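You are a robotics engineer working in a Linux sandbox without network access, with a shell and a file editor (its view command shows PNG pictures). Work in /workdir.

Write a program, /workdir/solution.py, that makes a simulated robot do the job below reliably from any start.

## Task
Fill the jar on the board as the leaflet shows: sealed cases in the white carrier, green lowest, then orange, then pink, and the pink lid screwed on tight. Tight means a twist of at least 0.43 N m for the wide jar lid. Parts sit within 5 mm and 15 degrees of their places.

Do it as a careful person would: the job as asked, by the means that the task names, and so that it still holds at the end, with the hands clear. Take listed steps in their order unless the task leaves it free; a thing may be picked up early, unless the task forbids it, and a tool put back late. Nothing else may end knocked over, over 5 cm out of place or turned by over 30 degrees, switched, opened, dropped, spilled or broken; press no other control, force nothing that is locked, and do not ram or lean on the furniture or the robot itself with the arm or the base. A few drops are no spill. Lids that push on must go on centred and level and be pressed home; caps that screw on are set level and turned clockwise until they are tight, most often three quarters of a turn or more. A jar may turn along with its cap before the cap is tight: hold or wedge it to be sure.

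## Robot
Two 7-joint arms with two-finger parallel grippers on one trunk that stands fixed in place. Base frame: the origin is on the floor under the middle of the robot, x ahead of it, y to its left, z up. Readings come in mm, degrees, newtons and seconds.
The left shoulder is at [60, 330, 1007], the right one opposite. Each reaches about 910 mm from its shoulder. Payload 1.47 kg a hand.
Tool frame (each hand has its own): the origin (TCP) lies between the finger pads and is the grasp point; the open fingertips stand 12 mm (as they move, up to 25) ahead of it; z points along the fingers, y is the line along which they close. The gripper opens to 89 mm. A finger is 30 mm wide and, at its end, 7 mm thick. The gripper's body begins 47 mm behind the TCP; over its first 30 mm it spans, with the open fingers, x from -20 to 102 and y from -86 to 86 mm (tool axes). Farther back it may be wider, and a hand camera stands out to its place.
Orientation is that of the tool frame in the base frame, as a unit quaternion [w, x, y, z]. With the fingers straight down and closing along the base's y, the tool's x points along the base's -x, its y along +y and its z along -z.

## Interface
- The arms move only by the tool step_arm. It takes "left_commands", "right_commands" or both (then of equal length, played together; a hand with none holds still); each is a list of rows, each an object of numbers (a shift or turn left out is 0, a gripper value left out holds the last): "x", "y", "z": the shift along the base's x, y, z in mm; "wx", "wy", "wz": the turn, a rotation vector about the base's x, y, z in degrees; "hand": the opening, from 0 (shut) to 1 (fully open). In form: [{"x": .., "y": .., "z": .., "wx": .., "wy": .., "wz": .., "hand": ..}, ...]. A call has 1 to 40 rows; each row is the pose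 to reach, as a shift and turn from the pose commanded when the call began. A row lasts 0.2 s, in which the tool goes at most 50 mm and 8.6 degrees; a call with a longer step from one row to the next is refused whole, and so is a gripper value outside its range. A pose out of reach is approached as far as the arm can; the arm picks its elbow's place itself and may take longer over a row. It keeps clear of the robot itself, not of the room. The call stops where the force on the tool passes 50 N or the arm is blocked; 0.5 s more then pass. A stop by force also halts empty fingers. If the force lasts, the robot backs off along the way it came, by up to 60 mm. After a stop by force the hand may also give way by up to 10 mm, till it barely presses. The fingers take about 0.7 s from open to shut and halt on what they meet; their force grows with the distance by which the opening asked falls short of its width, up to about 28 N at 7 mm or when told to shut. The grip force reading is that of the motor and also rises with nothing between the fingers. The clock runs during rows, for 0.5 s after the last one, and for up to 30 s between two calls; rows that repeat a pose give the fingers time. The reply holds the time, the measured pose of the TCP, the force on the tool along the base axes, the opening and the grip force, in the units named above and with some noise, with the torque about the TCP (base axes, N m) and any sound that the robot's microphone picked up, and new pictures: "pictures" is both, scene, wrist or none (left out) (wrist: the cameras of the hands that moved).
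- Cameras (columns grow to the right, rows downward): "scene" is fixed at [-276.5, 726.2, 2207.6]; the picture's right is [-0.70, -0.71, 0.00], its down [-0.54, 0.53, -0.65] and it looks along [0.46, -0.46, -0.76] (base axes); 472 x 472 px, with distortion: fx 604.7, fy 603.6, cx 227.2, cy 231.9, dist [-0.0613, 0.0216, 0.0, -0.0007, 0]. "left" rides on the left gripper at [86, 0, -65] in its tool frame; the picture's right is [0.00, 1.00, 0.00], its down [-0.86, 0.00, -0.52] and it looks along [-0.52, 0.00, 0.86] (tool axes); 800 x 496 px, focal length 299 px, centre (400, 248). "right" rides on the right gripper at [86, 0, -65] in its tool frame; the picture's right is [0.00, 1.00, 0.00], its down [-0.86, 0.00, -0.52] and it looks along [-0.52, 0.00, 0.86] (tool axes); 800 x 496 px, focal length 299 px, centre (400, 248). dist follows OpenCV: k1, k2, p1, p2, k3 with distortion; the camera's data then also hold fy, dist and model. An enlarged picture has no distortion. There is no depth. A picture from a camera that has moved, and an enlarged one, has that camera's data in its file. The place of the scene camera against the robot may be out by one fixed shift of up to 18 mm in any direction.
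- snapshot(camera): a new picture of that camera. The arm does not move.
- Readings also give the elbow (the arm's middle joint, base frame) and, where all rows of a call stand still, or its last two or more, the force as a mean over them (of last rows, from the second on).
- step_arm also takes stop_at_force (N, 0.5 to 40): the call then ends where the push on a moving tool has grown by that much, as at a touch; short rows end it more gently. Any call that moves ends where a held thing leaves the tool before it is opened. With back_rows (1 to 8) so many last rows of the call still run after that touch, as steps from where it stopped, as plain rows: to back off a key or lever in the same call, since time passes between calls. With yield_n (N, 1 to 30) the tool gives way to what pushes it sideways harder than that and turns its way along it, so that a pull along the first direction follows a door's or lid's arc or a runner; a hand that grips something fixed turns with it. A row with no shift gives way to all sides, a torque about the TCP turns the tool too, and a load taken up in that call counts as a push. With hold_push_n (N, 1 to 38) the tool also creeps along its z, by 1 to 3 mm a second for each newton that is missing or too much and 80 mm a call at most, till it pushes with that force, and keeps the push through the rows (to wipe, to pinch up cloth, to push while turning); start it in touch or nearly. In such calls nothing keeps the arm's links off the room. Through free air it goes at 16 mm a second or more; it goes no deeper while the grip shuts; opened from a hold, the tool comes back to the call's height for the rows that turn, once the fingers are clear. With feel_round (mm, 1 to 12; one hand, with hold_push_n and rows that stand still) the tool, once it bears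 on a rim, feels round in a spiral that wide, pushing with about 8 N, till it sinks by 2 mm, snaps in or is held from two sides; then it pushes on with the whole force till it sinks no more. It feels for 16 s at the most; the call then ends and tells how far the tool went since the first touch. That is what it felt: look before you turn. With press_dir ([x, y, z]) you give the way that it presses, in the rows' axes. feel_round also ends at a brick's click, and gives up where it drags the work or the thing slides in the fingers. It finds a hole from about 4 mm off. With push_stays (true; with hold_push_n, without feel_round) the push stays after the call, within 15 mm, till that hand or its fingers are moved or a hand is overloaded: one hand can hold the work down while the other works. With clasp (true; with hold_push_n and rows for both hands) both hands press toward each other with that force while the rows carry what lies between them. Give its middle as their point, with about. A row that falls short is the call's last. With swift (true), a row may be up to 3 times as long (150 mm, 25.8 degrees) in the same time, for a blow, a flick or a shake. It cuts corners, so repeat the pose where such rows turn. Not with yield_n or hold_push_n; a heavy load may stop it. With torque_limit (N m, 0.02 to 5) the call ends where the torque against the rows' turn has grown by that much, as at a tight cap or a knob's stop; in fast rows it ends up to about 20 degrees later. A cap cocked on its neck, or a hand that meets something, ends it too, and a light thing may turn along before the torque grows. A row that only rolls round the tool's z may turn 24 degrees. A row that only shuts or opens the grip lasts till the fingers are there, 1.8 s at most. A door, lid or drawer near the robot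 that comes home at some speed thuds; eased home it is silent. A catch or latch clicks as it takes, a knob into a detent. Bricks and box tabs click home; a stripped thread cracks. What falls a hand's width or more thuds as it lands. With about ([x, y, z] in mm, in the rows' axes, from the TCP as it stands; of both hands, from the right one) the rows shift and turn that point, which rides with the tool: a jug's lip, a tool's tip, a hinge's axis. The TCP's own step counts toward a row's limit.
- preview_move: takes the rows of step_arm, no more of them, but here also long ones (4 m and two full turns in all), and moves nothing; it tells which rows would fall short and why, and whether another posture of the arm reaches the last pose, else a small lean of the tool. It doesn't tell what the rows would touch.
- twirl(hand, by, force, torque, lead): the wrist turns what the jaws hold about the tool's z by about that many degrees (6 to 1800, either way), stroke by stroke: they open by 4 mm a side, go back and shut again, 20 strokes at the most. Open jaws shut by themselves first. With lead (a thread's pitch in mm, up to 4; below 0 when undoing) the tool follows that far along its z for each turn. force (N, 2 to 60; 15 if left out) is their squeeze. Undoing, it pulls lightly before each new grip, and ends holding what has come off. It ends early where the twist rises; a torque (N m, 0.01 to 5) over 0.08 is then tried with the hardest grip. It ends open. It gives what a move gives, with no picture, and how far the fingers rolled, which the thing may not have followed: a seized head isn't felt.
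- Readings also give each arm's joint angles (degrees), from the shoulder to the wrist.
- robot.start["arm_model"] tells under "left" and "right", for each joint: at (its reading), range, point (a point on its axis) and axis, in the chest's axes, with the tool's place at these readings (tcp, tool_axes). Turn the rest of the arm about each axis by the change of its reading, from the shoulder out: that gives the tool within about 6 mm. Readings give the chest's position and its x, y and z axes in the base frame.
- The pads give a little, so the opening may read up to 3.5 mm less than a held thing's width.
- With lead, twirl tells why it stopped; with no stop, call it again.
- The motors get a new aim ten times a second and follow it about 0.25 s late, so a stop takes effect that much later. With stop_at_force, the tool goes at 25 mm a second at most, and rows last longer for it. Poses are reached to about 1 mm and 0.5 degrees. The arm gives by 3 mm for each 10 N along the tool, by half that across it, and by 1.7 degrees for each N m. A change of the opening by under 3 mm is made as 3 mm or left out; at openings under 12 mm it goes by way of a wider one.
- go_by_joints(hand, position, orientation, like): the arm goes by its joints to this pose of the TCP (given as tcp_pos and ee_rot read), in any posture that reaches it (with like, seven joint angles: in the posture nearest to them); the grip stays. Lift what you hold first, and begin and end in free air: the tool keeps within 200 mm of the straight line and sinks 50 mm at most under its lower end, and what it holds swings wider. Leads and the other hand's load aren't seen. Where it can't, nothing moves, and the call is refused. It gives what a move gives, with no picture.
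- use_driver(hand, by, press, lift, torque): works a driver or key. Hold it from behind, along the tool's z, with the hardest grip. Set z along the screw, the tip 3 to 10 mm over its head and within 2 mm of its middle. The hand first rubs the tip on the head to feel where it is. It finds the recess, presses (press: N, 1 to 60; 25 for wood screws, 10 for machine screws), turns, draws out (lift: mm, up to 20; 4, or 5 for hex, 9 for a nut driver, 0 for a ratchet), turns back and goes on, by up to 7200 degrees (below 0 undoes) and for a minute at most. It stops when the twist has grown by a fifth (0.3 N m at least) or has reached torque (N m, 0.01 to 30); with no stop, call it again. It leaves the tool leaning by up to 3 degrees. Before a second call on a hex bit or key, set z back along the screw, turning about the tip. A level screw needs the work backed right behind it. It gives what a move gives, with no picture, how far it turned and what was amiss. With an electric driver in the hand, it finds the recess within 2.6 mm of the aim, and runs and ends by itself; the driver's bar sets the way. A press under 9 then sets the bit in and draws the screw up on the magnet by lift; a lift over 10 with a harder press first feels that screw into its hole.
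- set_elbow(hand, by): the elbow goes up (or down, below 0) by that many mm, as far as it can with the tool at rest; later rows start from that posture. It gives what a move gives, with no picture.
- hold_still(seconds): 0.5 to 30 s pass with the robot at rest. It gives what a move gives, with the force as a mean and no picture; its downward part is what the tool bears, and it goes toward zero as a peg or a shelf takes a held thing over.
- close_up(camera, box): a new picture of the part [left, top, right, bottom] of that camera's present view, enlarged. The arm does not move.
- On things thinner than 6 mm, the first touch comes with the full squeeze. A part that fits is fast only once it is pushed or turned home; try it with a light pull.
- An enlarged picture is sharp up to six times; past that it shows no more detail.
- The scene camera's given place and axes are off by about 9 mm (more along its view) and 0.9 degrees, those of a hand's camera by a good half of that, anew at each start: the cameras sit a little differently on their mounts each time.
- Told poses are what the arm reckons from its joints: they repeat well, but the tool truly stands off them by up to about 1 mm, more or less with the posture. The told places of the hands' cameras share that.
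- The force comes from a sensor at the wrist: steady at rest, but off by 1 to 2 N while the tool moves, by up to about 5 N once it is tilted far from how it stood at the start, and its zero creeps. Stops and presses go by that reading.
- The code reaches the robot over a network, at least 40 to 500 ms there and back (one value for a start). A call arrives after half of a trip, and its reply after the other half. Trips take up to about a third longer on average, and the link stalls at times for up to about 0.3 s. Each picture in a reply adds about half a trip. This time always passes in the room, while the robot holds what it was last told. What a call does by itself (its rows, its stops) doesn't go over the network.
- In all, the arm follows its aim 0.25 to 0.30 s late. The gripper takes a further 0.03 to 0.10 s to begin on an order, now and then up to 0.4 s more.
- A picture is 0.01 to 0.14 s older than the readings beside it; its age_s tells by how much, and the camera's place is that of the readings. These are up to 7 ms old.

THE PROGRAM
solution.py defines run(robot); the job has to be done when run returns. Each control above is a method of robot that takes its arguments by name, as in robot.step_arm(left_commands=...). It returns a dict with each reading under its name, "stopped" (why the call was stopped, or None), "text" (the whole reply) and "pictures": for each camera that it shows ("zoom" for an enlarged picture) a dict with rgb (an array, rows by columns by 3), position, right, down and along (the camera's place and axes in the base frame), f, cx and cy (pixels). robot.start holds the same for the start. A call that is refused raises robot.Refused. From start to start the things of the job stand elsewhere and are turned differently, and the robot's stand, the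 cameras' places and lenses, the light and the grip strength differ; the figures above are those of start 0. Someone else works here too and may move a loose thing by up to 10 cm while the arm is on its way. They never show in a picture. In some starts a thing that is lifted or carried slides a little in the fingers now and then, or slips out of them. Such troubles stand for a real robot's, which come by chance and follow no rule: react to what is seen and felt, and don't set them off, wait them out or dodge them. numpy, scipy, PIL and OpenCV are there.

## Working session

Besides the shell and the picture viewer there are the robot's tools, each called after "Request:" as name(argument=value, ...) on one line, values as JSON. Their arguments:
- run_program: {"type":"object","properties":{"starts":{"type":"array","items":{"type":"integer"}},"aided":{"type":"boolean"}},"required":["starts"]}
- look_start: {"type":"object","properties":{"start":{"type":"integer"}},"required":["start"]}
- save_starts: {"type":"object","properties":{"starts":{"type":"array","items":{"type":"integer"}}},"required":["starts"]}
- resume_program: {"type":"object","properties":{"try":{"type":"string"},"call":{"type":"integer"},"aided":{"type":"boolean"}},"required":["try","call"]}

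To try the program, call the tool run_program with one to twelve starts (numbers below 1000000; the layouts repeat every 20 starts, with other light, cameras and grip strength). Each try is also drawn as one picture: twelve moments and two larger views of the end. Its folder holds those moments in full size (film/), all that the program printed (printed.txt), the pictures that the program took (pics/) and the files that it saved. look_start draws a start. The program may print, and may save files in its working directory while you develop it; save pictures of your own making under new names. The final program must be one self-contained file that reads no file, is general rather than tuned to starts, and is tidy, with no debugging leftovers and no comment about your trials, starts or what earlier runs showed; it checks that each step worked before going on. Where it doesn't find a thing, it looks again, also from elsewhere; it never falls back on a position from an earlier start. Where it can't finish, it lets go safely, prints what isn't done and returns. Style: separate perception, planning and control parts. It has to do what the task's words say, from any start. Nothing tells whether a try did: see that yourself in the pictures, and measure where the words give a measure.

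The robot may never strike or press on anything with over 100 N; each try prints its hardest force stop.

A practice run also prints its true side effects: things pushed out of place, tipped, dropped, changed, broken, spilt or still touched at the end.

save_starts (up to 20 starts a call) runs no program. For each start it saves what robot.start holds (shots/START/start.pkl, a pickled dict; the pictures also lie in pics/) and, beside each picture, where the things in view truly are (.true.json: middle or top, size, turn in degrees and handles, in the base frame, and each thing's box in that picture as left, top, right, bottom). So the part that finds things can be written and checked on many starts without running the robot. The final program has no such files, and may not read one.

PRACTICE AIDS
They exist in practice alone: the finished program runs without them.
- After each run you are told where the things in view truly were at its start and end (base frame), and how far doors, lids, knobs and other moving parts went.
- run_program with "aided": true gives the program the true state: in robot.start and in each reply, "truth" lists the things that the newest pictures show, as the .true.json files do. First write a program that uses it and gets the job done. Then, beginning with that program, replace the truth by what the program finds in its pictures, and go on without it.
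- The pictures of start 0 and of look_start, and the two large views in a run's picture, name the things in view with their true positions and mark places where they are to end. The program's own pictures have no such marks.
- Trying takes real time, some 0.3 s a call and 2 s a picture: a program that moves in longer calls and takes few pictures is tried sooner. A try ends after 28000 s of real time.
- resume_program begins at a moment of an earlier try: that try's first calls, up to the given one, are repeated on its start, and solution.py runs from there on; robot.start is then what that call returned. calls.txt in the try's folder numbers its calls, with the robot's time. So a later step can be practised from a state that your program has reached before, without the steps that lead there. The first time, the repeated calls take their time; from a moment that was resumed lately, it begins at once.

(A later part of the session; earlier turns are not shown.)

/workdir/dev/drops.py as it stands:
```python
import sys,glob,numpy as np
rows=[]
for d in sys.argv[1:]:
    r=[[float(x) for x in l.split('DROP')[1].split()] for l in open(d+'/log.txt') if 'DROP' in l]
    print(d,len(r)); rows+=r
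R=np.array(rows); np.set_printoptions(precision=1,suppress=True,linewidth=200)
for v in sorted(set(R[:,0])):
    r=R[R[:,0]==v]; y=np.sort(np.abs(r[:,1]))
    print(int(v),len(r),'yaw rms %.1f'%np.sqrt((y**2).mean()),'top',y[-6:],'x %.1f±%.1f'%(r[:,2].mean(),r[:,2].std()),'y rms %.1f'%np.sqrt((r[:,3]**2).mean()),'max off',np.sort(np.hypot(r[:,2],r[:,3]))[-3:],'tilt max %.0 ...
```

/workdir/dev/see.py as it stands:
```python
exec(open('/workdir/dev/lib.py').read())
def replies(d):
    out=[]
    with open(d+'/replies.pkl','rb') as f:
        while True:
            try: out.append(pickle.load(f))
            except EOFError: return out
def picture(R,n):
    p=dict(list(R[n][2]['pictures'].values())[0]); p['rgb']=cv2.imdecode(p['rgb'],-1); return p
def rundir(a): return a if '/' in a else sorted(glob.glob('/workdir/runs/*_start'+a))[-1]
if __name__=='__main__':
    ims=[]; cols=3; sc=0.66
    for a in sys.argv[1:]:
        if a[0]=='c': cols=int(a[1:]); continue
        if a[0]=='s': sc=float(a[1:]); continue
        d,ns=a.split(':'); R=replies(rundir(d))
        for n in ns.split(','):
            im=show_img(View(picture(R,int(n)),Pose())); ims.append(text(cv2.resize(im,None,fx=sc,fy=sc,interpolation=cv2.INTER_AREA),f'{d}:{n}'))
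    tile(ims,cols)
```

Request:
run_program(starts=[165,166,185,186,205,206,225,226,245,246], aided=true)

```text
start 165: the program ran to its end; ended at 205 s after 146 calls; force stops 0; side effects: none; picture: runs/019_start165/film.png
truly, at the start (base frame, mm): case carrier middle [305.0, 60.0, 805.0], turned -60.0 degrees; sealed case middle [496.0, 310.0, 770.0], turned 92.0 degrees; sealed case middle [476.0, 174.0, 770.0], turned -82.0 degrees; sealed case middle [478.0, -43.0, 770.0], turned -89.0 degrees; sealed case middle [284.0, 215.0, 770.0], turned -141.0 degrees; sealed case middle [414.0, 215.0, 770.0], turned -5.0 degrees; sealed case middle [282.0, -201.0, 770.0], turned 58.0 degrees; sealed case middle [378.0, 339.0, 770.0], turned 78.0 degrees; sealed case middle [318.0, -100.0, 770.0], turned 66.0 degrees; sealed case middle [343.0, 192.0, 770.0], turned 0.0 degrees; wide jar lid middle [419.0, -226.0, 781.0], turned -116.0 degrees; wide jar middle [437.0, 60.0, 810.0], turned -90.0 degrees; jar leaflet middle [620.0, -275.0, 883.0], turned -90.0 degrees; jar board middle [377.0, 60.0, 759.0], turned -90.0 degrees; jar lid middle [605.0, 2.0, 859.0], turned -160.0 degrees; case lid middle [553.0, 392.0, 769.0], turned to -0.0 degrees (shut 0.0, open 170.0)
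truly, at the end (base frame, mm): case carrier middle [307.0, 60.0, 805.0], turned -60.0 degrees; sealed case middle [275.0, 62.0, 774.0], turned -72.0 degrees; sealed case middle [476.0, 174.0, 770.0], turned -82.0 degrees; sealed case middle [478.0, -43.0, 770.0], turned -89.0 degrees; sealed case middle [284.0, 215.0, 770.0], turned -141.0 degrees; sealed case middle [414.0, 215.0, 770.0], turned -5.0 degrees; sealed case middle [282.0, -201.0, 770.0], turned 58.0 degrees; sealed case middle [378.0, 339.0, 770.0], turned 78.0 degrees; sealed case middle [318.0, -100.0, 770.0], turned 66.0 degrees; sealed case middle [343.0, 192.0, 770.0], turned 0.0 degrees; wide jar lid middle [419.0, -226.0, 781.0], turned -116.0 degrees; jar board middle [377.0, 60.0, 759.0], turned -90.0 degrees; wide jar middle [437.0, 60.0, 810.0], turned -90.0 degrees; jar lid middle [605.0, 2.0, 859.0], turned -160.0 degrees; knobbed jar middle [605.0, 2.0, 800.0], turned -160.0 degrees
truly, parts that move: case lid turns from 0 (shut) to 170 (open) degrees: -0 at the start, -0 to -0 on the way, -0 at the end; case lid turns from 0 (shut) to 170 (open) degrees: -0 at the start, -0 to -0 on the way, -0 at the end; case lid turns from 0 (shut) to 170 (open) degrees: -0 at the start, -0 to -0 on the way, -0 at the end
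calls 146 robot s 204.9 real s 400

start 166: the program ran to its end; ended at 367 s after 184 calls; force stops 0; side effects: none; picture: runs/019_start166/film.png
truly, at the start (base frame, mm): case carrier middle [355.0, 10.0, 805.0], turned -60.0 degrees; sealed case middle [499.0, 302.0, 765.0], turned -90.0 degrees; sealed case middle [523.0, 110.0, 770.0], turned 36.0 degrees; sealed case middle [304.0, -170.0, 770.0], turned 15.0 degrees; sealed case middle [295.0, -115.0, 770.0], turned -175.0 degrees; sealed case middle [315.0, 192.0, 770.0], turned 104.0 degrees; sealed case middle [361.0, -266.0, 770.0], turned -4.0 degrees; sealed case middle [551.0, 261.0, 770.0], turned 1.0 degrees; sealed case middle [352.0, -100.0, 770.0], turned -98.0 degrees; sealed case middle [466.0, 109.0, 770.0], turned 176.0 degrees; wide jar lid middle [476.0, -195.0, 782.0], turned 82.0 degrees; wide jar middle [487.0, 10.0, 810.0], turned -90.0 degrees; jar board middle [427.0, 10.0, 759.0], turned -90.0 degrees; jar leaflet middle [670.0, -325.0, 883.0], turned -90.0 degrees; jar lid middle [655.0, -48.0, 859.0], turned -160.0 degrees; knobbed jar middle [655.0, -48.0, 800.0], turned -160.0 degrees
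truly, at the end (base frame, mm): case carrier middle [350.0, 9.0, 805.0], turned -59.0 degrees; sealed case middle [499.0, 302.0, 765.0], turned -90.0 degrees; sealed case middle [523.0, 110.0, 770.0], turned 36.0 degrees; sealed case middle [406.0, -122.0, 770.0], turned -54.0 degrees; sealed case middle [295.0, -115.0, 770.0], turned -175.0 degrees; sealed case middle [315.0, 192.0, 770.0], turned 104.0 degrees; sealed case middle [361.0, -266.0, 770.0], turned -4.0 degrees; sealed case middle [551.0, 261.0, 770.0], turned 1.0 degrees; sealed case middle [352.0, -100.0, 770.0], turned -98.0 degrees; sealed case middle [466.0, 109.0, 770.0], turned 176.0 degrees; wide jar lid middle [476.0, -195.0, 782.0], turned 82.0 degrees; wide jar middle [487.0, 10.0, 810.0], turned -90.0 degrees; jar lid middle [655.0, -48.0, 859.0], turned -160.0 degrees; jar board middle [427.0, 10.0, 759.0], turned -90.0 degrees; knobbed jar middle [655.0, -48.0, 800.0], turned -160.0 degrees; jar leaflet middle [670.0, -325.0, 883.0], turned -90.0 degrees
truly, parts that move: case lid turns from 0 (shut) to 170 (open) degrees: -0 at the start, -0 to -0 on the way, -0 at the end
[111] trouble the fingers did not close on the green case
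[126] Trying again: no way was found to take the green case.
[126] Trying again: no way was found to take the green case.
[129] Trying again: no way was found to take the green case.
[131] Trying again: no way was found to take the green case.
[133] Trying again: no way was found to take the green case.
[135] trouble no way was found to take the green case
[147] Trying again: no way was found to take the green case.
[147] Trying again: no way was found to take the green case.
[150] Trying again: no way was found to take the green case.
[152] Trying again: no way was found to take the green case.
[154] Trying again: no way was found to take the green case.
[156] trouble no way was found to take the green case
[168] Trying again: no way was found to take the green case.
[168] Trying again: no way was found to take the green case.
[171] Trying again: no way was found to take the green case.
[173] Trying again: no way was found to take the green case.
[175] Trying again: no way was found to take the green case.
[177] trouble no way was found to take the green case
calls 184 robot s 365.5 real s 746

start 185: the program ran to its end; ended at 233 s after 102 calls; force stops 0; side effects: none; picture: runs/019_start185/film.png
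truly, at the start (base frame, mm): case carrier middle [305.0, 60.0, 805.0], turned -60.0 degrees; sealed case middle [496.0, 310.0, 770.0], turned 92.0 degrees; sealed case middle [476.0, 174.0, 770.0], turned -82.0 degrees; sealed case middle [478.0, -43.0, 770.0], turned -89.0 degrees; sealed case middle [284.0, 215.0, 770.0], turned -141.0 degrees; sealed case middle [414.0, 215.0, 770.0], turned -5.0 degrees; sealed case middle [282.0, -201.0, 770.0], turned 58.0 degrees; sealed case middle [378.0, 339.0, 770.0], turned 78.0 degrees; sealed case middle [318.0, -100.0, 770.0], turned 66.0 degrees; sealed case middle [343.0, 192.0, 770.0], turned 0.0 degrees; wide jar lid middle [419.0, -226.0, 781.0], turned -116.0 degrees; wide jar middle [437.0, 60.0, 810.0], turned -90.0 degrees; jar lid middle [605.0, 2.0, 859.0], turned -160.0 degrees; jar leaflet middle [620.0, -275.0, 883.0], turned -90.0 degrees; jar board middle [377.0, 60.0, 759.0], turned -90.0 degrees; knobbed jar middle [605.0, 2.0, 800.0], turned -160.0 degrees
truly, at the end (base frame, mm): case carrier middle [316.0, 99.0, 805.0], turned -62.0 degrees; sealed case middle [280.0, -40.0, 770.0], turned -93.0 degrees; sealed case middle [476.0, 174.0, 770.0], turned -82.0 degrees; sealed case middle [478.0, -43.0, 770.0], turned -89.0 degrees; sealed case middle [284.0, 215.0, 770.0], turned -141.0 degrees; sealed case middle [414.0, 215.0, 770.0], turned -5.0 degrees; sealed case middle [282.0, -201.0, 770.0], turned 58.0 degrees; sealed case middle [378.0, 339.0, 770.0], turned 78.0 degrees; sealed case middle [318.0, -100.0, 770.0], turned 66.0 degrees; sealed case middle [343.0, 192.0, 770.0], turned 0.0 degrees; wide jar lid middle [419.0, -226.0, 781.0], turned -116.0 degrees; wide jar middle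 [437.0, 60.0, 810.0], turned -90.0 degrees; jar lid middle [605.0, 2.0, 859.0], turned -160.0 degrees; jar board middle [377.0, 60.0, 759.0], turned -90.0 degrees; knobbed jar middle [605.0, 2.0, 800.0], turned -160.0 degrees; jar leaflet middle [620.0, -275.0, 883.0], turned -90.0 degrees
truly, parts that move: case lid turns from 0 (shut) to 170 (open) degrees: -0 at the start, -0 to -0 on the way, -0 at the end; case lid turns from 0 (shut) to 170 (open) degrees: -0 at the start, -0 to -0 on the way, -0 at the end; case lid turns from 0 (shut) to 170 (open) degrees: -0 at the start, -0 to -0 on the way, -0 at the end
[30] trouble the carrier is not seen where it was
[43] Trying again: no way was found to take the green case.
[43] Trying again: no way was found to take the green case.
[46] Trying again: no way was found to take the green case.
[48] Trying again: no way was found to take the green case.
[50] Trying again: no way was found to take the green case.
[52] trouble no way was found to take the green case
[64] Trying again: no way was found to take the green case.
[64] Trying again: no way was found to take the green case.
[67] Trying again: no way was found to take the green case.
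[69] Trying again: no way was found to take the green case.
[71] Trying again: no way was found to take the green case.
[73] trouble no way was found to take the green case
[85] Trying again: no way was found to take the green case.
[85] Trying again: no way was found to take the green case.
[88] Trying again: no way was found to take the green case.
[90] Trying again: no way was found to take the green case.
[92] Trying again: no way was found to take the green case.
[94] trouble no way was found to take the green case
calls 102 robot s 232.0 real s 488

start 186: the program ran to its end; ended at 400 s after 227 calls; force stops 0; side effects: none; picture: runs/019_start186/film.png
truly, at the start (base frame, mm): case carrier middle [355.0, 10.0, 805.0], turned -60.0 degrees; sealed case middle [499.0, 302.0, 765.0], turned -90.0 degrees; sealed case middle [523.0, 110.0, 770.0], turned 36.0 degrees; sealed case middle [304.0, -170.0, 770.0], turned 15.0 degrees; sealed case middle [295.0, -115.0, 770.0], turned -175.0 degrees; sealed case middle [315.0, 192.0, 770.0], turned 104.0 degrees; sealed case middle [361.0, -266.0, 770.0], turned -4.0 degrees; sealed case middle [551.0, 261.0, 770.0], turned 1.0 degrees; sealed case middle [352.0, -100.0, 770.0], turned -98.0 degrees; sealed case middle [466.0, 109.0, 770.0], turned 176.0 degrees; wide jar lid middle [476.0, -195.0, 782.0], turned 82.0 degrees; wide jar middle [487.0, 10.0, 810.0], turned -90.0 degrees; jar board middle [427.0, 10.0, 759.0], turned -90.0 degrees; jar lid middle [655.0, -48.0, 859.0], turned -160.0 degrees; knobbed jar middle [655.0, -48.0, 800.0], turned -160.0 degrees; jar leaflet middle [670.0, -325.0, 883.0], turned -90.0 degrees
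truly, at the end (base frame, mm): case carrier middle [348.0, 9.0, 805.0], turned -55.0 degrees; sealed case middle [499.0, 302.0, 765.0], turned -90.0 degrees; sealed case middle [523.0, 110.0, 770.0], turned 36.0 degrees; sealed case middle [326.0, 110.0, 770.0], turned -96.0 degrees; sealed case middle [295.0, -115.0, 770.0], turned -175.0 degrees; sealed case middle [315.0, 192.0, 770.0], turned 104.0 degrees; sealed case middle [361.0, -266.0, 770.0], turned -4.0 degrees; sealed case middle [551.0, 261.0, 770.0], turned 1.0 degrees; sealed case middle [352.0, -100.0, 770.0], turned -98.0 degrees; sealed case middle [466.0, 109.0, 770.0], turned 176.0 degrees; wide jar lid middle [476.0, -195.0, 782.0], turned 82.0 degrees; wide jar middle [487.0, 10.0, 810.0], turned -90.0 degrees; jar lid middle [655.0, -48.0, 859.0], turned -160.0 degrees; jar board middle [427.0, 10.0, 759.0], turned -90.0 degrees; knobbed jar middle [655.0, -48.0, 800.0], turned -160.0 degrees; jar leaflet middle [670.0, -325.0, 883.0], turned -90.0 degrees
truly, parts that move: case lid turns from 0 (shut) to 170 (open) degrees: -0 at the start, -0 to -0 on the way, -0 at the end
[18] Trying again: the green case is no longer where it was seen.
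[19] Trying again: no way was found to take the green case.
[22] Trying again: no way was found to take the green case.
[24] Trying again: no way was found to take the green case.
[26] Trying again: no way was found to take the green case.
[28] trouble no way was found to take the green case
[175] trouble lost at home
[189] Trying again: no way was found to take the green case.
[189] Trying again: no way was found to take the green case.
[192] Trying again: no way was found to take the green case.
[194] Trying again: no way was found to take the green case.
[196] Trying again: no way was found to take the green case.
[198] trouble no way was found to take the green case
[210] Trying again: no way was found to take the green case.
[210] Trying again: no way was found to take the green case.
[213] Trying again: no way was found to take the green case.
[215] Trying again: no way was found to take the green case.
[217] Trying again: no way was found to take the green case.
[219] trouble no way was found to take the green case
calls 227 robot s 399.8 real s 892

start 205: the program ran to its end; ended at 353 s after 202 calls; force stops 0; side effects: none; picture: runs/019_start205/film.png
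truly, at the start (base frame, mm): case carrier middle [305.0, 60.0, 805.0], turned -60.0 degrees; sealed case middle [496.0, 310.0, 770.0], turned 92.0 degrees; sealed case middle [476.0, 174.0, 770.0], turned -82.0 degrees; sealed case middle [478.0, -43.0, 770.0], turned -89.0 degrees; sealed case middle [284.0, 215.0, 770.0], turned -141.0 degrees; sealed case middle [414.0, 215.0, 770.0], turned -5.0 degrees; sealed case middle [282.0, -201.0, 770.0], turned 58.0 degrees; sealed case middle [378.0, 339.0, 770.0], turned 78.0 degrees; sealed case middle [318.0, -100.0, 770.0], turned 66.0 degrees; sealed case middle [343.0, 192.0, 770.0], turned 0.0 degrees; wide jar lid middle [419.0, -226.0, 781.0], turned -116.0 degrees; jar leaflet middle [620.0, -275.0, 883.0], turned -90.0 degrees; wide jar middle [437.0, 60.0, 810.0], turned -90.0 degrees; jar board middle [377.0, 60.0, 759.0], turned -90.0 degrees; jar lid middle [605.0, 2.0, 859.0], turned -160.0 degrees; knobbed jar middle [605.0, 2.0, 800.0], turned -160.0 degrees
truly, at the end (base frame, mm): case carrier middle [303.0, 59.0, 805.0], turned -59.0 degrees; sealed case middle [382.0, 150.0, 770.0], turned 65.0 degrees; sealed case middle [476.0, 174.0, 770.0], turned -82.0 degrees; sealed case middle [478.0, -43.0, 770.0], turned -89.0 degrees; sealed case middle [284.0, 215.0, 770.0], turned -141.0 degrees; sealed case middle [414.0, 215.0, 770.0], turned -5.0 degrees; sealed case middle [282.0, -201.0, 770.0], turned 58.0 degrees; sealed case middle [378.0, 339.0, 770.0], turned 78.0 degrees; sealed case middle [318.0, -100.0, 770.0], turned 66.0 degrees; sealed case middle [341.0, 193.0, 770.0], turned 0.0 degrees; wide jar lid middle [419.0, -226.0, 781.0], turned -116.0 degrees; wide jar middle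 [437.0, 60.0, 810.0], turned -90.0 degrees; jar lid middle [605.0, 2.0, 859.0], turned -160.0 degrees; jar board middle [377.0, 60.0, 759.0], turned -90.0 degrees; knobbed jar middle [605.0, 2.0, 800.0], turned -160.0 degrees; jar leaflet middle [620.0, -275.0, 883.0], turned -90.0 degrees
truly, parts that move: case lid turns from 0 (shut) to 170 (open) degrees: -0 at the start, -0 to -0 on the way, -0 at the end; case lid turns from 0 (shut) to 170 (open) degrees: -0 at the start, -0 to -0 on the way, -0 at the end; case lid turns from 0 (shut) to 170 (open) degrees: -0 at the start, -0 to -0 on the way, -0 at the end; case lid turns from 0 (shut) to 170 (open) degrees: -0 at the start, -0 to -0 on the way, -0 at the end
[136] trouble the fingers did not close on the green case
[145] Trying again: no way was found to take the green case.
[148] Trying again: no way was found to take the green case.
[150] Trying again: no way was found to take the green case.
[152] Trying again: no way was found to take the green case.
[154] Trying again: no way was found to take the green case.
[156] trouble no way was found to take the green case
[167] Trying again: no way was found to take the green case.
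[167] Trying again: no way was found to take the green case.
[170] Trying again: no way was found to take the green case.
[172] Trying again: no way was found to take the green case.
[174] Trying again: no way was found to take the green case.
[176] trouble no way was found to take the green case
[184] Trying again: no way was found to take the green case.
[187] Trying again: no way was found to take the green case.
[189] Trying again: no way was found to take the green case.
[191] Trying again: no way was found to take the green case.
[193] Trying again: no way was found to take the green case.
[195] trouble no way was found to take the green case
calls 202 robot s 352.3 real s 746

start 206: the program ran to its end; ended at 263 s after 166 calls; force stops 0; side effects: none; picture: runs/019_start206/film.png
truly, at the start (base frame, mm): case carrier middle [355.0, 10.0, 805.0], turned -60.0 degrees; sealed case middle [499.0, 302.0, 765.0], turned -90.0 degrees; sealed case middle [523.0, 110.0, 770.0], turned 36.0 degrees; sealed case middle [304.0, -170.0, 770.0], turned 15.0 degrees; sealed case middle [295.0, -115.0, 770.0], turned -175.0 degrees; sealed case middle [315.0, 192.0, 770.0], turned 104.0 degrees; sealed case middle [361.0, -266.0, 770.0], turned -4.0 degrees; sealed case middle [551.0, 261.0, 770.0], turned 1.0 degrees; sealed case middle [352.0, -100.0, 770.0], turned -98.0 degrees; sealed case middle [466.0, 109.0, 770.0], turned 176.0 degrees; wide jar lid middle [476.0, -195.0, 782.0], turned 82.0 degrees; wide jar middle [487.0, 10.0, 810.0], turned -90.0 degrees; jar board middle [427.0, 10.0, 759.0], turned -90.0 degrees; jar lid middle [655.0, -48.0, 859.0], turned -160.0 degrees; knobbed jar middle [655.0, -48.0, 800.0],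 turned -160.0 degrees; jar leaflet middle [670.0, -325.0, 883.0], turned -90.0 degrees
truly, at the end (base frame, mm): case carrier middle [348.0, -2.0, 805.0], turned -53.0 degrees; sealed case middle [499.0, 302.0, 765.0], turned -90.0 degrees; sealed case middle [523.0, 110.0, 770.0], turned 36.0 degrees; sealed case middle [330.0, 90.0, 770.0], turned -92.0 degrees; sealed case middle [295.0, -115.0, 770.0], turned -175.0 degrees; sealed case middle [315.0, 192.0, 770.0], turned 104.0 degrees; sealed case middle [361.0, -266.0, 770.0], turned -4.0 degrees; sealed case middle [551.0, 261.0, 770.0], turned 1.0 degrees; sealed case middle [352.0, -100.0, 770.0], turned -98.0 degrees; sealed case middle [466.0, 109.0, 770.0], turned 176.0 degrees; wide jar lid middle [476.0, -195.0, 782.0], turned 82.0 degrees; jar board middle [427.0, 10.0, 759.0], turned -90.0 degrees; wide jar middle [487.0, 10.0, 810.0], turned -90.0 degrees; jar lid middle [655.0, -48.0, 859.0], turned -160.0 degrees; knobbed jar middle [655.0, -48.0, 800.0], turned -160.0 degrees; case lid middle [603.0, 342.0, 769.0], turned to -0.0 degrees (shut 0.0, open 170.0)
truly, parts that move: case lid turns from 0 (shut) to 170 (open) degrees: -0 at the start, -0 to -0 on the way, -0 at the end
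[165] trouble the right arm was stopped short of its goal
',t); job.rise(); job.arm.held=None; sc.packed={}; sc.loose=[]; job.survey(); car=sc.lying('carrier')[0]
                        ~~~~~~~~^^
  File "solution.py", line 1369, in rise
    arm.glide(clear, self.chains[arm.name].leaned_in(top, top.p, 14) or top)
    ~~~~~~~~~^^^^^^^^^^^^^^^^^^^^^^^^^^^^^^^^^^^^^^^^^^^^^^^^^^^^^^^^^^^^^^^
  File "solution.py", line 1248, in glide
    self.arrive(goal)
    ~~~~~~~~~~~^^^^^^
  File "solution.py", line 1224, in arrive
    raise Blocked(f"the {self.name} arm was stopped short of its goal")
<run_path>.Blocked: the right arm was stopped short of its goal

calls 166 robot s 262.5 real s 526

start 225: the program ran to its end; ended at 112 s after 74 calls; force stops 0; side effects: none; picture: runs/019_start225/film.png
truly, at the start (base frame, mm): case carrier middle [305.0, 60.0, 805.0], turned -60.0 degrees; sealed case middle [496.0, 310.0, 770.0], turned 92.0 degrees; sealed case middle [476.0, 174.0, 770.0], turned -82.0 degrees; sealed case middle [478.0, -43.0, 770.0], turned -89.0 degrees; sealed case middle [284.0, 215.0, 770.0], turned -141.0 degrees; sealed case middle [414.0, 215.0, 770.0], turned -5.0 degrees; sealed case middle [282.0, -201.0, 770.0], turned 58.0 degrees; sealed case middle [378.0, 339.0, 770.0], turned 78.0 degrees; sealed case middle [318.0, -100.0, 770.0], turned 66.0 degrees; sealed case middle [343.0, 192.0, 770.0], turned 0.0 degrees; wide jar lid middle [419.0, -226.0, 781.0], turned -116.0 degrees; jar leaflet middle [620.0, -275.0, 883.0], turned -90.0 degrees; wide jar middle [437.0, 60.0, 810.0], turned -90.0 degrees; jar board middle [377.0, 60.0, 759.0], turned -90.0 degrees; jar lid middle [605.0, 2.0, 859.0], turned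 -160.0 degrees; knobbed jar middle [605.0, 2.0, 800.0], turned -160.0 degrees
truly, at the end (base frame, mm): case carrier middle [304.0, 61.0, 805.0], turned -61.0 degrees; sealed case middle [274.0, 60.0, 774.0], turned -64.0 degrees; sealed case middle [476.0, 174.0, 770.0], turned -82.0 degrees; sealed case middle [478.0, -43.0, 770.0], turned -89.0 degrees; sealed case middle [284.0, 215.0, 770.0], turned -141.0 degrees; sealed case middle [414.0, 215.0, 770.0], turned -5.0 degrees; sealed case middle [282.0, -201.0, 770.0], turned 58.0 degrees; sealed case middle [378.0, 339.0, 770.0], turned 78.0 degrees; sealed case middle [318.0, -100.0, 770.0], turned 66.0 degrees; sealed case middle [343.0, 192.0, 770.0], turned 0.0 degrees; wide jar lid middle [419.0, -226.0, 781.0], turned -116.0 degrees; jar board middle [377.0, 60.0, 759.0], turned -90.0 degrees; wide jar middle [437.0, 60.0, 810.0], turned -90.0 degrees; jar lid middle [605.0, 2.0, 859.0], turned -160.0 degrees; knobbed jar middle [605.0, 2.0, 800.0], turned -160.0 degrees; case lid middle [694.0, 37.0, 784.0], turned to -0.0 degrees (shut 0.0, open 170.0)
truly, parts that move: case lid turns from 0 (shut) to 170 (open) degrees: -0 at the start, -0 to -0 on the way, -0 at the end; case lid turns from 0 (shut) to 170 (open) degrees: -0 at the start, -0 to -0 on the way, -0 at the end; case lid turns from 0 (shut) to 170 (open) degrees: -0 at the start, -0 to -0 on the way, -0 at the end
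calls 74 robot s 112.1 real s 248

start 226: the program ran to its end; ended at 75 s after 37 calls; force stops 0; side effects: none; picture: runs/019_start226/film.png
truly, at the start (base frame, mm): case carrier middle [355.0, 10.0, 805.0], turned -60.0 degrees; sealed case middle [499.0, 302.0, 765.0], turned -90.0 degrees; sealed case middle [523.0, 110.0, 770.0], turned 36.0 degrees; sealed case middle [304.0, -170.0, 770.0], turned 15.0 degrees; sealed case middle [295.0, -115.0, 770.0], turned -175.0 degrees; sealed case middle [315.0, 192.0, 770.0], turned 104.0 degrees; sealed case middle [361.0, -266.0, 770.0], turned -4.0 degrees; sealed case middle [551.0, 261.0, 770.0], turned 1.0 degrees; sealed case middle [352.0, -100.0, 770.0], turned -98.0 degrees; sealed case middle [466.0, 109.0, 770.0], turned 176.0 degrees; wide jar lid middle [476.0, -195.0, 782.0], turned 82.0 degrees; wide jar middle [487.0, 10.0, 810.0], turned -90.0 degrees; jar board middle [427.0, 10.0, 759.0], turned -90.0 degrees; jar lid middle [655.0, -48.0, 859.0], turned -160.0 degrees; knobbed jar middle [655.0, -48.0, 800.0], turned -160.0 degrees; case lid middle [603.0, 342.0, 769.0], turned to -0.0 degrees (shut 0.0, open 170.0)
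truly, at the end (base frame, mm): case carrier middle [355.0, 10.0, 805.0], turned -60.0 degrees; sealed case middle [499.0, 302.0, 765.0], turned -90.0 degrees; sealed case middle [523.0, 110.0, 770.0], turned 36.0 degrees; sealed case middle [326.0, 9.0, 783.0], turned -97.0 degrees; sealed case middle [295.0, -115.0, 770.0], turned -175.0 degrees; sealed case middle [315.0, 192.0, 770.0], turned 104.0 degrees; sealed case middle [361.0, -266.0, 770.0], turned -4.0 degrees; sealed case middle [551.0, 261.0, 770.0], turned 1.0 degrees; sealed case middle [352.0, -100.0, 770.0], turned -98.0 degrees; sealed case middle [466.0, 109.0, 770.0], turned 176.0 degrees; wide jar lid middle [476.0, -195.0, 782.0], turned 82.0 degrees; jar board middle [427.0, 10.0, 759.0], turned -90.0 degrees; wide jar middle [487.0, 10.0, 810.0], turned -90.0 degrees; jar lid middle [655.0, -48.0, 859.0], turned -160.0 degrees; knobbed jar middle [655.0, -48.0, 800.0], turned -160.0 degrees; case lid middle [744.0, -13.0, 784.0], turned to -0.0 degrees (shut 0.0, open 170.0)
truly, parts that move: case lid turns from 0 (shut) to 170 (open) degrees: -0 at the start, -0 to -0 on the way, -0 at the end
calls 37 robot s 74.5 real s 172

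start 245: the program ran to its end; ended at 64 s after 38 calls; force stops 0; side effects: none; picture: runs/019_start245/film.png
truly, at the start (base frame, mm): case carrier middle [305.0, 60.0, 805.0], turned -60.0 degrees; sealed case middle [496.0, 310.0, 770.0], turned 92.0 degrees; sealed case middle [476.0, 174.0, 770.0], turned -82.0 degrees; sealed case middle [478.0, -43.0, 770.0], turned -89.0 degrees; sealed case middle [284.0, 215.0, 770.0], turned -141.0 degrees; sealed case middle [414.0, 215.0, 770.0], turned -5.0 degrees; sealed case middle [282.0, -201.0, 770.0], turned 58.0 degrees; sealed case middle [378.0, 339.0, 770.0], turned 78.0 degrees; sealed case middle [318.0, -100.0, 770.0], turned 66.0 degrees; sealed case middle [343.0, 192.0, 770.0], turned 0.0 degrees; wide jar lid middle [419.0, -226.0, 781.0], turned -116.0 degrees; jar lid middle [605.0, 2.0, 859.0], turned -160.0 degrees; jar leaflet middle [620.0, -275.0, 883.0], turned -90.0 degrees; wide jar middle [437.0, 60.0, 810.0], turned -90.0 degrees; knobbed jar middle [605.0, 2.0, 800.0], turned -160.0 degrees; jar board middle [377.0, 60.0, 759.0], turned -90.0 degrees
truly, at the end (base frame, mm): case carrier middle [305.0, 60.0, 805.0], turned -60.0 degrees; sealed case middle [278.0, 66.0, 774.0], turned -109.0 degrees; sealed case middle [476.0, 174.0, 770.0], turned -82.0 degrees; sealed case middle [478.0, -43.0, 770.0], turned -89.0 degrees; sealed case middle [284.0, 215.0, 770.0], turned -141.0 degrees; sealed case middle [414.0, 215.0, 770.0], turned -5.0 degrees; sealed case middle [282.0, -201.0, 770.0], turned 58.0 degrees; sealed case middle [378.0, 339.0, 770.0], turned 78.0 degrees; sealed case middle [318.0, -100.0, 770.0], turned 66.0 degrees; sealed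 case middle [343.0, 192.0, 770.0], turned 0.0 degrees; wide jar lid middle [419.0, -226.0, 781.0], turned -116.0 degrees; jar board middle [377.0, 60.0, 759.0], turned -90.0 degrees; wide jar middle [437.0, 60.0, 810.0], turned -90.0 degrees; jar lid middle [605.0, 2.0, 859.0], turned -160.0 degrees; knobbed jar middle [605.0, 2.0, 800.0], turned -160.0 degrees; case lid middle [694.0, 37.0, 784.0], turned to -0.0 degrees (shut 0.0, open 170.0)
truly, parts that move: case lid turns from 0 (shut) to 170 (open) degrees: -0 at the start, -0 to -0 on the way, -0 at the end; case lid turns from 0 (shut) to 170 (open) degrees: -0 at the start, -0 to -0 on the way, -0 at the end; case lid turns from 0 (shut) to 170 (open) degrees: -0 at the start, -0 to -0 on the way, -0 at the end
calls 38 robot s 64.0 real s 156

start 246: the program ran to its end; ended at 448 s after 277 calls; force stops 0; side effects: none; picture: runs/019_start246/film.png
truly, at the start (base frame, mm): case carrier middle [355.0, 10.0, 805.0], turned -60.0 degrees; sealed case middle [499.0, 302.0, 765.0], turned -90.0 degrees; sealed case middle [523.0, 110.0, 770.0], turned 36.0 degrees; sealed case middle [304.0, -170.0, 770.0], turned 15.0 degrees; sealed case middle [295.0, -115.0, 770.0], turned -175.0 degrees; sealed case middle [315.0, 192.0, 770.0], turned 104.0 degrees; sealed case middle [361.0, -266.0, 770.0], turned -4.0 degrees; sealed case middle [551.0, 261.0, 770.0], turned 1.0 degrees; sealed case middle [352.0, -100.0, 770.0], turned -98.0 degrees; sealed case middle [466.0, 109.0, 770.0], turned 176.0 degrees; wide jar lid middle [476.0, -195.0, 782.0], turned 82.0 degrees; wide jar middle [487.0, 10.0, 810.0], turned -90.0 degrees; jar board middle [427.0, 10.0, 759.0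], turned -90.0 degrees; jar lid middle [655.0, -48.0, 859.0], turned -160.0 degrees; knobbed jar middle [655.0, -48.0, 800.0], turned -160.0 degrees; jar leaflet middle [670.0, -325.0, 883.0], turned -90.0 degrees
truly, at the end (base frame, mm): case carrier middle [350.0, 1.0, 805.0], turned -52.0 degrees; sealed case middle [499.0, 302.0, 765.0], turned -90.0 degrees; sealed case middle [523.0, 110.0, 770.0], turned 36.0 degrees; sealed case middle [321.0, -3.0, 783.0], turned -81.0 degrees; sealed case middle [295.0, -115.0, 770.0], turned -175.0 degrees; sealed case middle [315.0, 192.0, 770.0], turned 104.0 degrees; sealed case middle [361.0, -266.0, 770.0], turned -4.0 degrees; sealed case middle [551.0, 261.0, 770.0], turned 1.0 degrees; sealed case middle [352.0, -100.0, 770.0], turned -98.0 degrees; sealed case middle [466.0, 109.0, 770.0], turned 176.0 degrees; wide jar lid middle [476.0, -195.0, 782.0], turned 82.0 degrees; jar board middle [427.0, 10.0, 759.0], turned -90.0 degrees; wide jar middle [487.0, 10.0, 810.0], turned -90.0 degrees; jar lid middle [655.0, -48.0, 859.0], turned -160.0 degrees; knobbed jar middle [655.0, -48.0, 800.0], turned -160.0 degrees; case lid middle [744.0, -13.0, 784.0], turned to -0.0 degrees (shut 0.0, open 170.0)
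truly, parts that move: case lid turns from 0 (shut) to 170 (open) degrees: -0 at the start, -0 to -0 on the way, -0 at the end
calls 277 robot s 447.2 real s 882
```

```bash
cd /workdir; python3 dev/drops.py runs/019_*; for s in 226 245 225; do echo "== $s"; grep -v drift runs/019_start$s/log.txt | tail -13 | cut -c1-190; done
```

```text
runs/019_start165 10
runs/019_start166 7
runs/019_start185 0
runs/019_start186 10
runs/019_start205 9
runs/019_start206 11
runs/019_start225 4
runs/019_start226 1
runs/019_start245 1
runs/019_start246 21
0 19 yaw rms 7.2 top [ 3.3  3.5  3.7  4.   8.4 29. ] x 0.7±1.5 y rms 1.2 max off [2.9 3.  3.6] tilt max 1 sup min 0.21
1 15 yaw rms 5.9 top [ 3.5  3.6  4.2  5.4  6.2 20.1] x 0.6±1.9 y rms 1.8 max off [3.2 3.5 5.4] tilt max 2 sup min 0.67
2 14 yaw rms 3.6 top [2.6 4.6 5.  5.5 5.5 7.5] x 0.3±1.2 y rms 1.6 max off [2.7 3.  4.3] tilt max 1 sup min 0.69
3 14 yaw rms 9.8 top [ 4.8  6.1  8.7 11.3 18.  27.1] x 0.7±1.1 y rms 1.6 max off [2.8 2.9 4.9] tilt max 2 sup min 0.35
4 12 yaw rms 10.4 top [ 7.6  9.  10.7 13.9 18.9 19.6] x 1.3±1.4 y rms 1.6 max off [2.9 3.3 3.4] tilt max 1 sup min 0.36
== 226
[ 27  60.4] r step  [335.1 108.5 925.1] err [ 0.2 -1.  -0.4 -0.1 -0.1 -0.1] open 44.9 F [0.3, 0.1, -0.6] T [-0.03, 0.04, 0.0] j7 -120  
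[ 28  62.2] r step  [331.    9.4 910.4] err [-1.  -0.9 -0.1 -0.  -0.1 -0.1] open 44.9 F [0.4, 0.0, 0.0] T [0.01, 0.06, -0.01] j7 -128  
[ 29  62.2]    fit ['carrier'] sup 0.59 [356.3   9.6 760.5] yaw 60.0 tilt 0.0 moved [ 0.9 -0.3 -0.1 -0.  -0.   1. ]
[ 30  65.2] r step  [334.2 108.7 825.1] err [-0.7 -0.8 -0.4 -0.1 -0.1 -0.1] open 44.9 F [0.2, -0.1, 0.4] T [0.03, 0.02, -0.01] j7 -120  
[ 31  65.2]    fit ['green'] sup 0.75 [330.3 110.1 769.6] yaw 179.3 tilt 0.0 moved [-0.7  0.5  0.   0.  -0.   0.2]
[ 32  67.2] r step  [331.8 109.1 793.5] err [ 0.1 -1.   0.5 -0.3 -0.2  0.3] open 44.9 F [0.1, -0.4, 0.2] T [0.06, 0.01, 0.0] j7 -112  
[ 33  68.4] r step  [331.5 110.  793.3] err [-0.2 -0.1  0.3 -0.3 -0.2  0.3] open 34.9 F [0.2, -0.3, 0.7] T [0.01, 0.0, 0.01] j7 -112  
[ 34  71.4] r step  [332.4   8.7 832.3] err [-0.3 -0.9 -0.2 -0.3 -0.1  0.1] open 34.9 F [-0.1, 0.2, 0.0] T [-0.03, -0.03, 0.0] j7 -128  
[ 35  72.6] r step  [332.3   9.1 832.3] err [-0.4 -0.5 -0.2 -0.3 -0.1  0.1] open 38.8 F [0.1, -0.2, 0.0] T [0.02, 0.01, 0.0] j7 -128  
[ 36  74.5] r step  [332.6   8.7 910.8] err [-0.1 -0.9  0.3 -0.1  0.1  0.1] open 47.9 F [-0.5, 0.2, 0.4] T [-0.04, -0.08, 0.0] j7 -129  
[ 37  74.5]    fit ['carrier'] sup 0.62 [356.    9.7 760.6] yaw 60.0 tilt 0.0 moved [-0.3  0.1  0.   0.  -0.   0. ]
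[ 37  74.5]    SEAT 0 1 -2.0 -0.4 -0.9 0.1 0.5 0.24
[ 37  74.5] DROP 0 -2.0 -0.4 -0.9 0.5 0.24
== 245
[ 28  52.4] l step  [284.2 142.  926.7] err [-0.6  0.5  0.1  0.   0.   0.2] open 45.3 F [-0.4, 0.1, -0.1] T [-0.01, -0.06, 0.0] j7 -142  
[ 29  53.8] l step  [282.2  63.4 911.3] err [-0.2  0.4 -0.3 -0.1  0.  -0.3] open 45.3 F [-0.2, 0.2, -0.1] T [-0.04, -0.02, 0.0] j7 -134  
[ 30  53.8]    fit ['carrier'] sup 0.61 [306.4  60.1 761.4] yaw 59.9 tilt 0.0 moved [ 0.4 -1.9 -0.2 -0.  -0.   2.4]
[ 31  56.1] l step  [284.8 142.7 826.9] err [ 0.   1.2  0.3 -0.2  0.  -0.3] open 45.3 F [-0.1, 0.2, 0.3] T [-0.03, -0.01, 0.0] j7 -142  
[ 32  56.1]    fit ['green'] sup 0.74 [279.7 141.7 770.7] yaw 176.8 tilt 0.0 moved [-1.1  0.  -0.   0.  -0.  -0.6]
[ 33  57.5] l step  [280.2 142.  793.6] err [-1.   0.4 -0.5 -0.   0.2 -0.3] open 45.3 F [-0.2, -0.1, 0.2] T [0.02, -0.02, 0.0] j7 -134  
[ 34  58.5] l step  [281.  141.2 793.5] err [-0.2 -0.4 -0.6 -0.   0.  -0.3] open 34.7 F [0.0, 0.0, 0.2] T [-0.01, 0.0, -0.01] j7 -134  
[ 35  61.1] l step  [282.5  61.  833. ] err [-0.2  0.8 -0.6 -0.  -0.2 -0.2] open 34.7 F [-0.2, 0.1, 0.3] T [-0.01, -0.02, 0.0] j7 -130  
[ 36  62.3] l step  [282.5  61.1 833.2] err [-0.2  0.9 -0.4 -0.  -0.2 -0.2] open 38.9 F [-0.2, 0.3, 0.3] T [-0.04, -0.03, 0.0] j7 -130  
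[ 37  64.0] l step  [282.5  60.2 911.5] err [-0.2  0.  -0.1 -0.2 -0.3 -0.2] open 48.1 F [-0.4, 0.0, -0.3] T [0.0, -0.07, -0.01] j7 -131  
[ 38  64.0]    fit ['carrier'] sup 0.64 [306.   60.2 761.7] yaw 59.7 tilt 0.0 moved [-0.3  0.1  0.  -0.  -0.  -0.2]
[ 38  64.0]    SEAT 0 1 -29.0 1.0 -3.5 -0.0 1.0 0.23
[ 38  64.0] DROP 0 -29.0 1.0 -3.5 1.0 0.23
== 225
[ 64  99.3] l step  [282.   61.  796.1] err [-0.4  0.1  0.3 -0.1  0.2 -0.2] open 35.2 F [0.1, 0.1, 0.3] T [-0.03, -0.01, -0.01] j7 -111  
[ 65 102.2] l step  [286.2 140.2 792.9] err [-0.3  0.4 -0.6  0.1  0.  -0. ] open 35.2 F [0.3, 0.0, -0.1] T [-0.01, 0.04, 0.01] j7 -125  
[ 66 103.2] l step  [285.6 140.1 794. ] err [-0.9  0.3  0.5  0.1 -0.1 -0. ] open 44.8 F [0.2, -0.3, -0.1] T [0.04, 0.02, 0.0] j7 -125  
[ 67 104.2] l step  [282.1 140.2 824.3] err [-0.5  0.2 -0.3  0.2  0.3 -0.1] open 44.8 F [0.0, 0.1, -0.2] T [-0.02, 0.0, -0.01] j7 -139  
[ 68 104.2]    fit ['green'] sup 0.80 [278.2 141.  768.8] yaw 177.5 tilt 0.0 moved [-0.3  0.8  0.1  0.  -0.   0.2]
[ 69 105.5] l step  [281.7 141.4 789.8] err [-0.5  0.6  0.5  0.4  0.3 -0.2] open 44.8 F [0.2, 0.1, -0.1] T [-0.02, 0.01, 0.0] j7 -140  
[ 70 106.7] l step  [281.7 141.4 789.9] err [-0.5  0.6  0.6  0.4  0.3 -0.2] open 35.2 F [0.2, 0.2, 0.0] T [-0.03, 0.03, -0.01] j7 -140  
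[ 71 109.3] l step  [279.2  61.  831.9] err [-0.8 -0.1  0.3  0.1 -0.1 -0.3] open 35.2 F [0.1, -0.1, -0.3] T [0.0, 0.01, -0.01] j7 -129  
[ 72 110.3] l step  [279.3  61.1 831.9] err [-0.7 -0.   0.3  0.1 -0.1 -0.3] open 38.0 F [0.1, 0.1, -0.1] T [-0.02, 0.01, 0.0] j7 -129  
[ 73 112.1] l step  [279.2  61.  909.9] err [-0.8 -0.1  0.3  0.2 -0.1 -0.3] open 48.0 F [0.0, 0.1, -0.3] T [-0.02, 0.01, -0.02] j7 -129  
[ 74 112.1]    fit ['carrier'] sup 0.60 [303.8  61.5 760.2] yaw 59.2 tilt 0.0 moved [-0.4  0.5  0.6  0.   0.  -0.6]
[ 74 112.1]    SEAT 0 1 27.1 -0.5 0.4 0.0 1.5 0.35
[ 74 112.1] DROP 3 27.1 -0.5 0.4 1.5 0.35
```

```bash
cd /workdir; ls -d runs/01[0-4]*; grep -l "pack_case 2" runs/01[0-4]*/log.txt | head -20; grep "=====\|fit \['carrier" runs/013_start45/log.txt 2>/dev/null | cut -c1-100 | head -40
```

```text
runs/010_start43
runs/010_start45
runs/010_start48
runs/010_start51
runs/011_start43
runs/011_start45
runs/011_start48
runs/011_start51
runs/012_start43
runs/012_start44
runs/012_start47
runs/012_start48
runs/013_start43
runs/014_start48
runs/011_start43/log.txt
runs/011_start45/log.txt
runs/011_start48/log.txt
runs/011_start51/log.txt
```

```bash
cd /workdir; grep "=====\|fit \['carrier" runs/011_start45/log.txt | cut -c1-100 | head -40; grep "=====\|fit \['carrier" runs/011_start48/log.txt | cut -c1-100 | head -24
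```

```text
[  4   3.8] ===== survey
[ 12  17.4] ===== place_carrier
[ 17  40.3]    fit ['carrier'] sup 0.58 [305.9  60.5 760.1] yaw 56.8 tilt 0.2 moved [-0.5 -0.   0.4 
[ 23  50.2]    fit ['carrier'] sup 0.52 [-0.5 -0.4 95.8] yaw 70.5 tilt 179.6 moved [-0.5 -0.4 -1.1  
[ 28  61.5]    fit ['carrier'] sup 0.62 [439.4  59.9 764. ] yaw 63.4 tilt 0.0 moved [ 1.3  0.9 -0.2 
[ 28  61.5] ===== pack_case 0
[ 40  87.7]    fit ['carrier'] sup 0.69 [437.9  58.4 764.7] yaw 63.5 tilt 0.0 moved [-1.5 -1.6  0.7 
[ 45  96.8] ===== pack_case 0
[ 56 118.3]    fit ['carrier'] sup 0.54 [439.9  59.7 764.8] yaw 63.2 tilt 0.0 moved [ 2.   1.4  0.1 
[ 61 127.4] ===== pack_case 0
[ 79 165.1] ===== recover
[ 80 167.9] ===== pack_case 0
[ 88 190.4] ===== recover
[ 89 193.3] ===== pack_case 0
[ 97 215.3] ===== recover
[ 98 218.3] ===== pack_case 0
[112 251.5]    fit ['carrier'] sup 0.62 [438.5  60.3 765. ] yaw 62.9 tilt 0.0 moved [-1.5  0.6  0.2 
[117 260.7] ===== pack_case 1
[128 282.2]    fit ['carrier'] sup 0.73 [438.5  58.9 765.5] yaw 63.2 tilt 0.0 moved [ 0.1 -1.5  0.5 
[133 291.7] ===== pack_case 1
[144 311.9]    fit ['carrier'] sup 0.56 [439.8  59.7 765.4] yaw 63.2 tilt 0.0 moved [ 1.3  0.8 -0.2 
[149 320.8] ===== pack_case 1
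[154 332.9] ===== recover
[155 335.9] ===== pack_case 1
[169 367.2]    fit ['carrier'] sup 0.68 [439.1  59.3 765.7] yaw 63.2 tilt 0.0 moved [-0.8 -0.4  0.3 
[174 376.6] ===== pack_case 2
[185 401.2]    fit ['carrier'] sup 0.70 [438.9  58.6 765.7] yaw 63.5 tilt 0.0 moved [-0.2 -0.7  0.1 
[190 410.3] ===== pack_case 2
[201 430.8]    fit ['carrier'] sup 0.49 [439.8  59.2 765.7] yaw 63.8 tilt 0.0 moved [ 1.   0.6 -0.1 
[206 439.8] ===== pack_case 2
[217 458.5]    fit ['carrier'] sup 0.54 [439.2  60.1 765.6] yaw 63.5 tilt 0.0 moved [-0.6  0.9 -0.1 
[222 467.2] ===== close_jar
[  4   2.8] ===== survey
[ 12  13.2] ===== place_carrier
[ 17  29.2]    fit ['carrier'] sup 0.69 [267.4  -9.  761. ] yaw 114.7 tilt 0.2 moved [-0.2 -0.6  1.8
[ 23  36.5]    fit ['carrier'] sup 0.57 [ 0.2  0.4 96.8] yaw -141.8 tilt 179.6 moved [ 0.2  0.4 -0.1
[ 28  45.0]    fit ['carrier'] sup 0.65 [439.8  10.4 763.9] yaw 59.9 tilt 0.0 moved [ 1.5  0.8  0.7 
[ 28  45.0] ===== pack_case 0
[ 39  60.8]    fit ['carrier'] sup 0.72 [437.5   9.9 764.4] yaw 60.0 tilt 0.0 moved [-2.2 -0.6  0.5 
[ 44  67.9] ===== pack_case 0
[ 55  83.9]    fit ['carrier'] sup 0.56 [439.5  11.  764.6] yaw 60.1 tilt 0.0 moved [ 1.9  1.1  0.1 
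[ 60  90.9] ===== pack_case 0
[ 71 107.0]    fit ['carrier'] sup 0.65 [438.   11.3 764.9] yaw 60.2 tilt 0.0 moved [-1.5  0.3  0.3 
[ 76 114.1] ===== pack_case 1
[ 87 129.1]    fit ['carrier'] sup 0.75 [438.4  10.  765. ] yaw 60.3 tilt 0.0 moved [ 0.4 -1.3  0.2 
[ 92 136.3] ===== pack_case 1
[103 151.8]    fit ['carrier'] sup 0.56 [439.4  11.  764.9] yaw 60.3 tilt 0.0 moved [ 1.   1.  -0.1 
[108 159.7] ===== pack_case 1
[120 178.8]    fit ['carrier'] sup 0.68 [437.4  12.7 765.2] yaw 60.2 tilt 0.0 moved [-1.9  1.8  0.3 
[125 186.2] ===== pack_case 2
[136 203.5]    fit ['carrier'] sup 0.76 [438.2  11.9 765.6] yaw 60.3 tilt 0.0 moved [ 0.7 -0.8  0.4 
[141 210.6] ===== pack_case 2
[152 228.9]    fit ['carrier'] sup 0.53 [438.6  12.8 765.7] yaw 60.4 tilt 0.0 moved [ 0.4  0.9  0.  
[157 236.3] ===== pack_case 2
[174 259.0]    fit ['carrier'] sup 0.66 [437.6  12.8 765.8] yaw 60.0 tilt 0.0 moved [-0.9  0.   0.1 
[179 265.8] ===== close_jar
```

```bash
cd /workdir; python3 dev/see.py runs/011_start48:44,60,76,125,179,71 c3 s0.6
```

```text
(no output)
```

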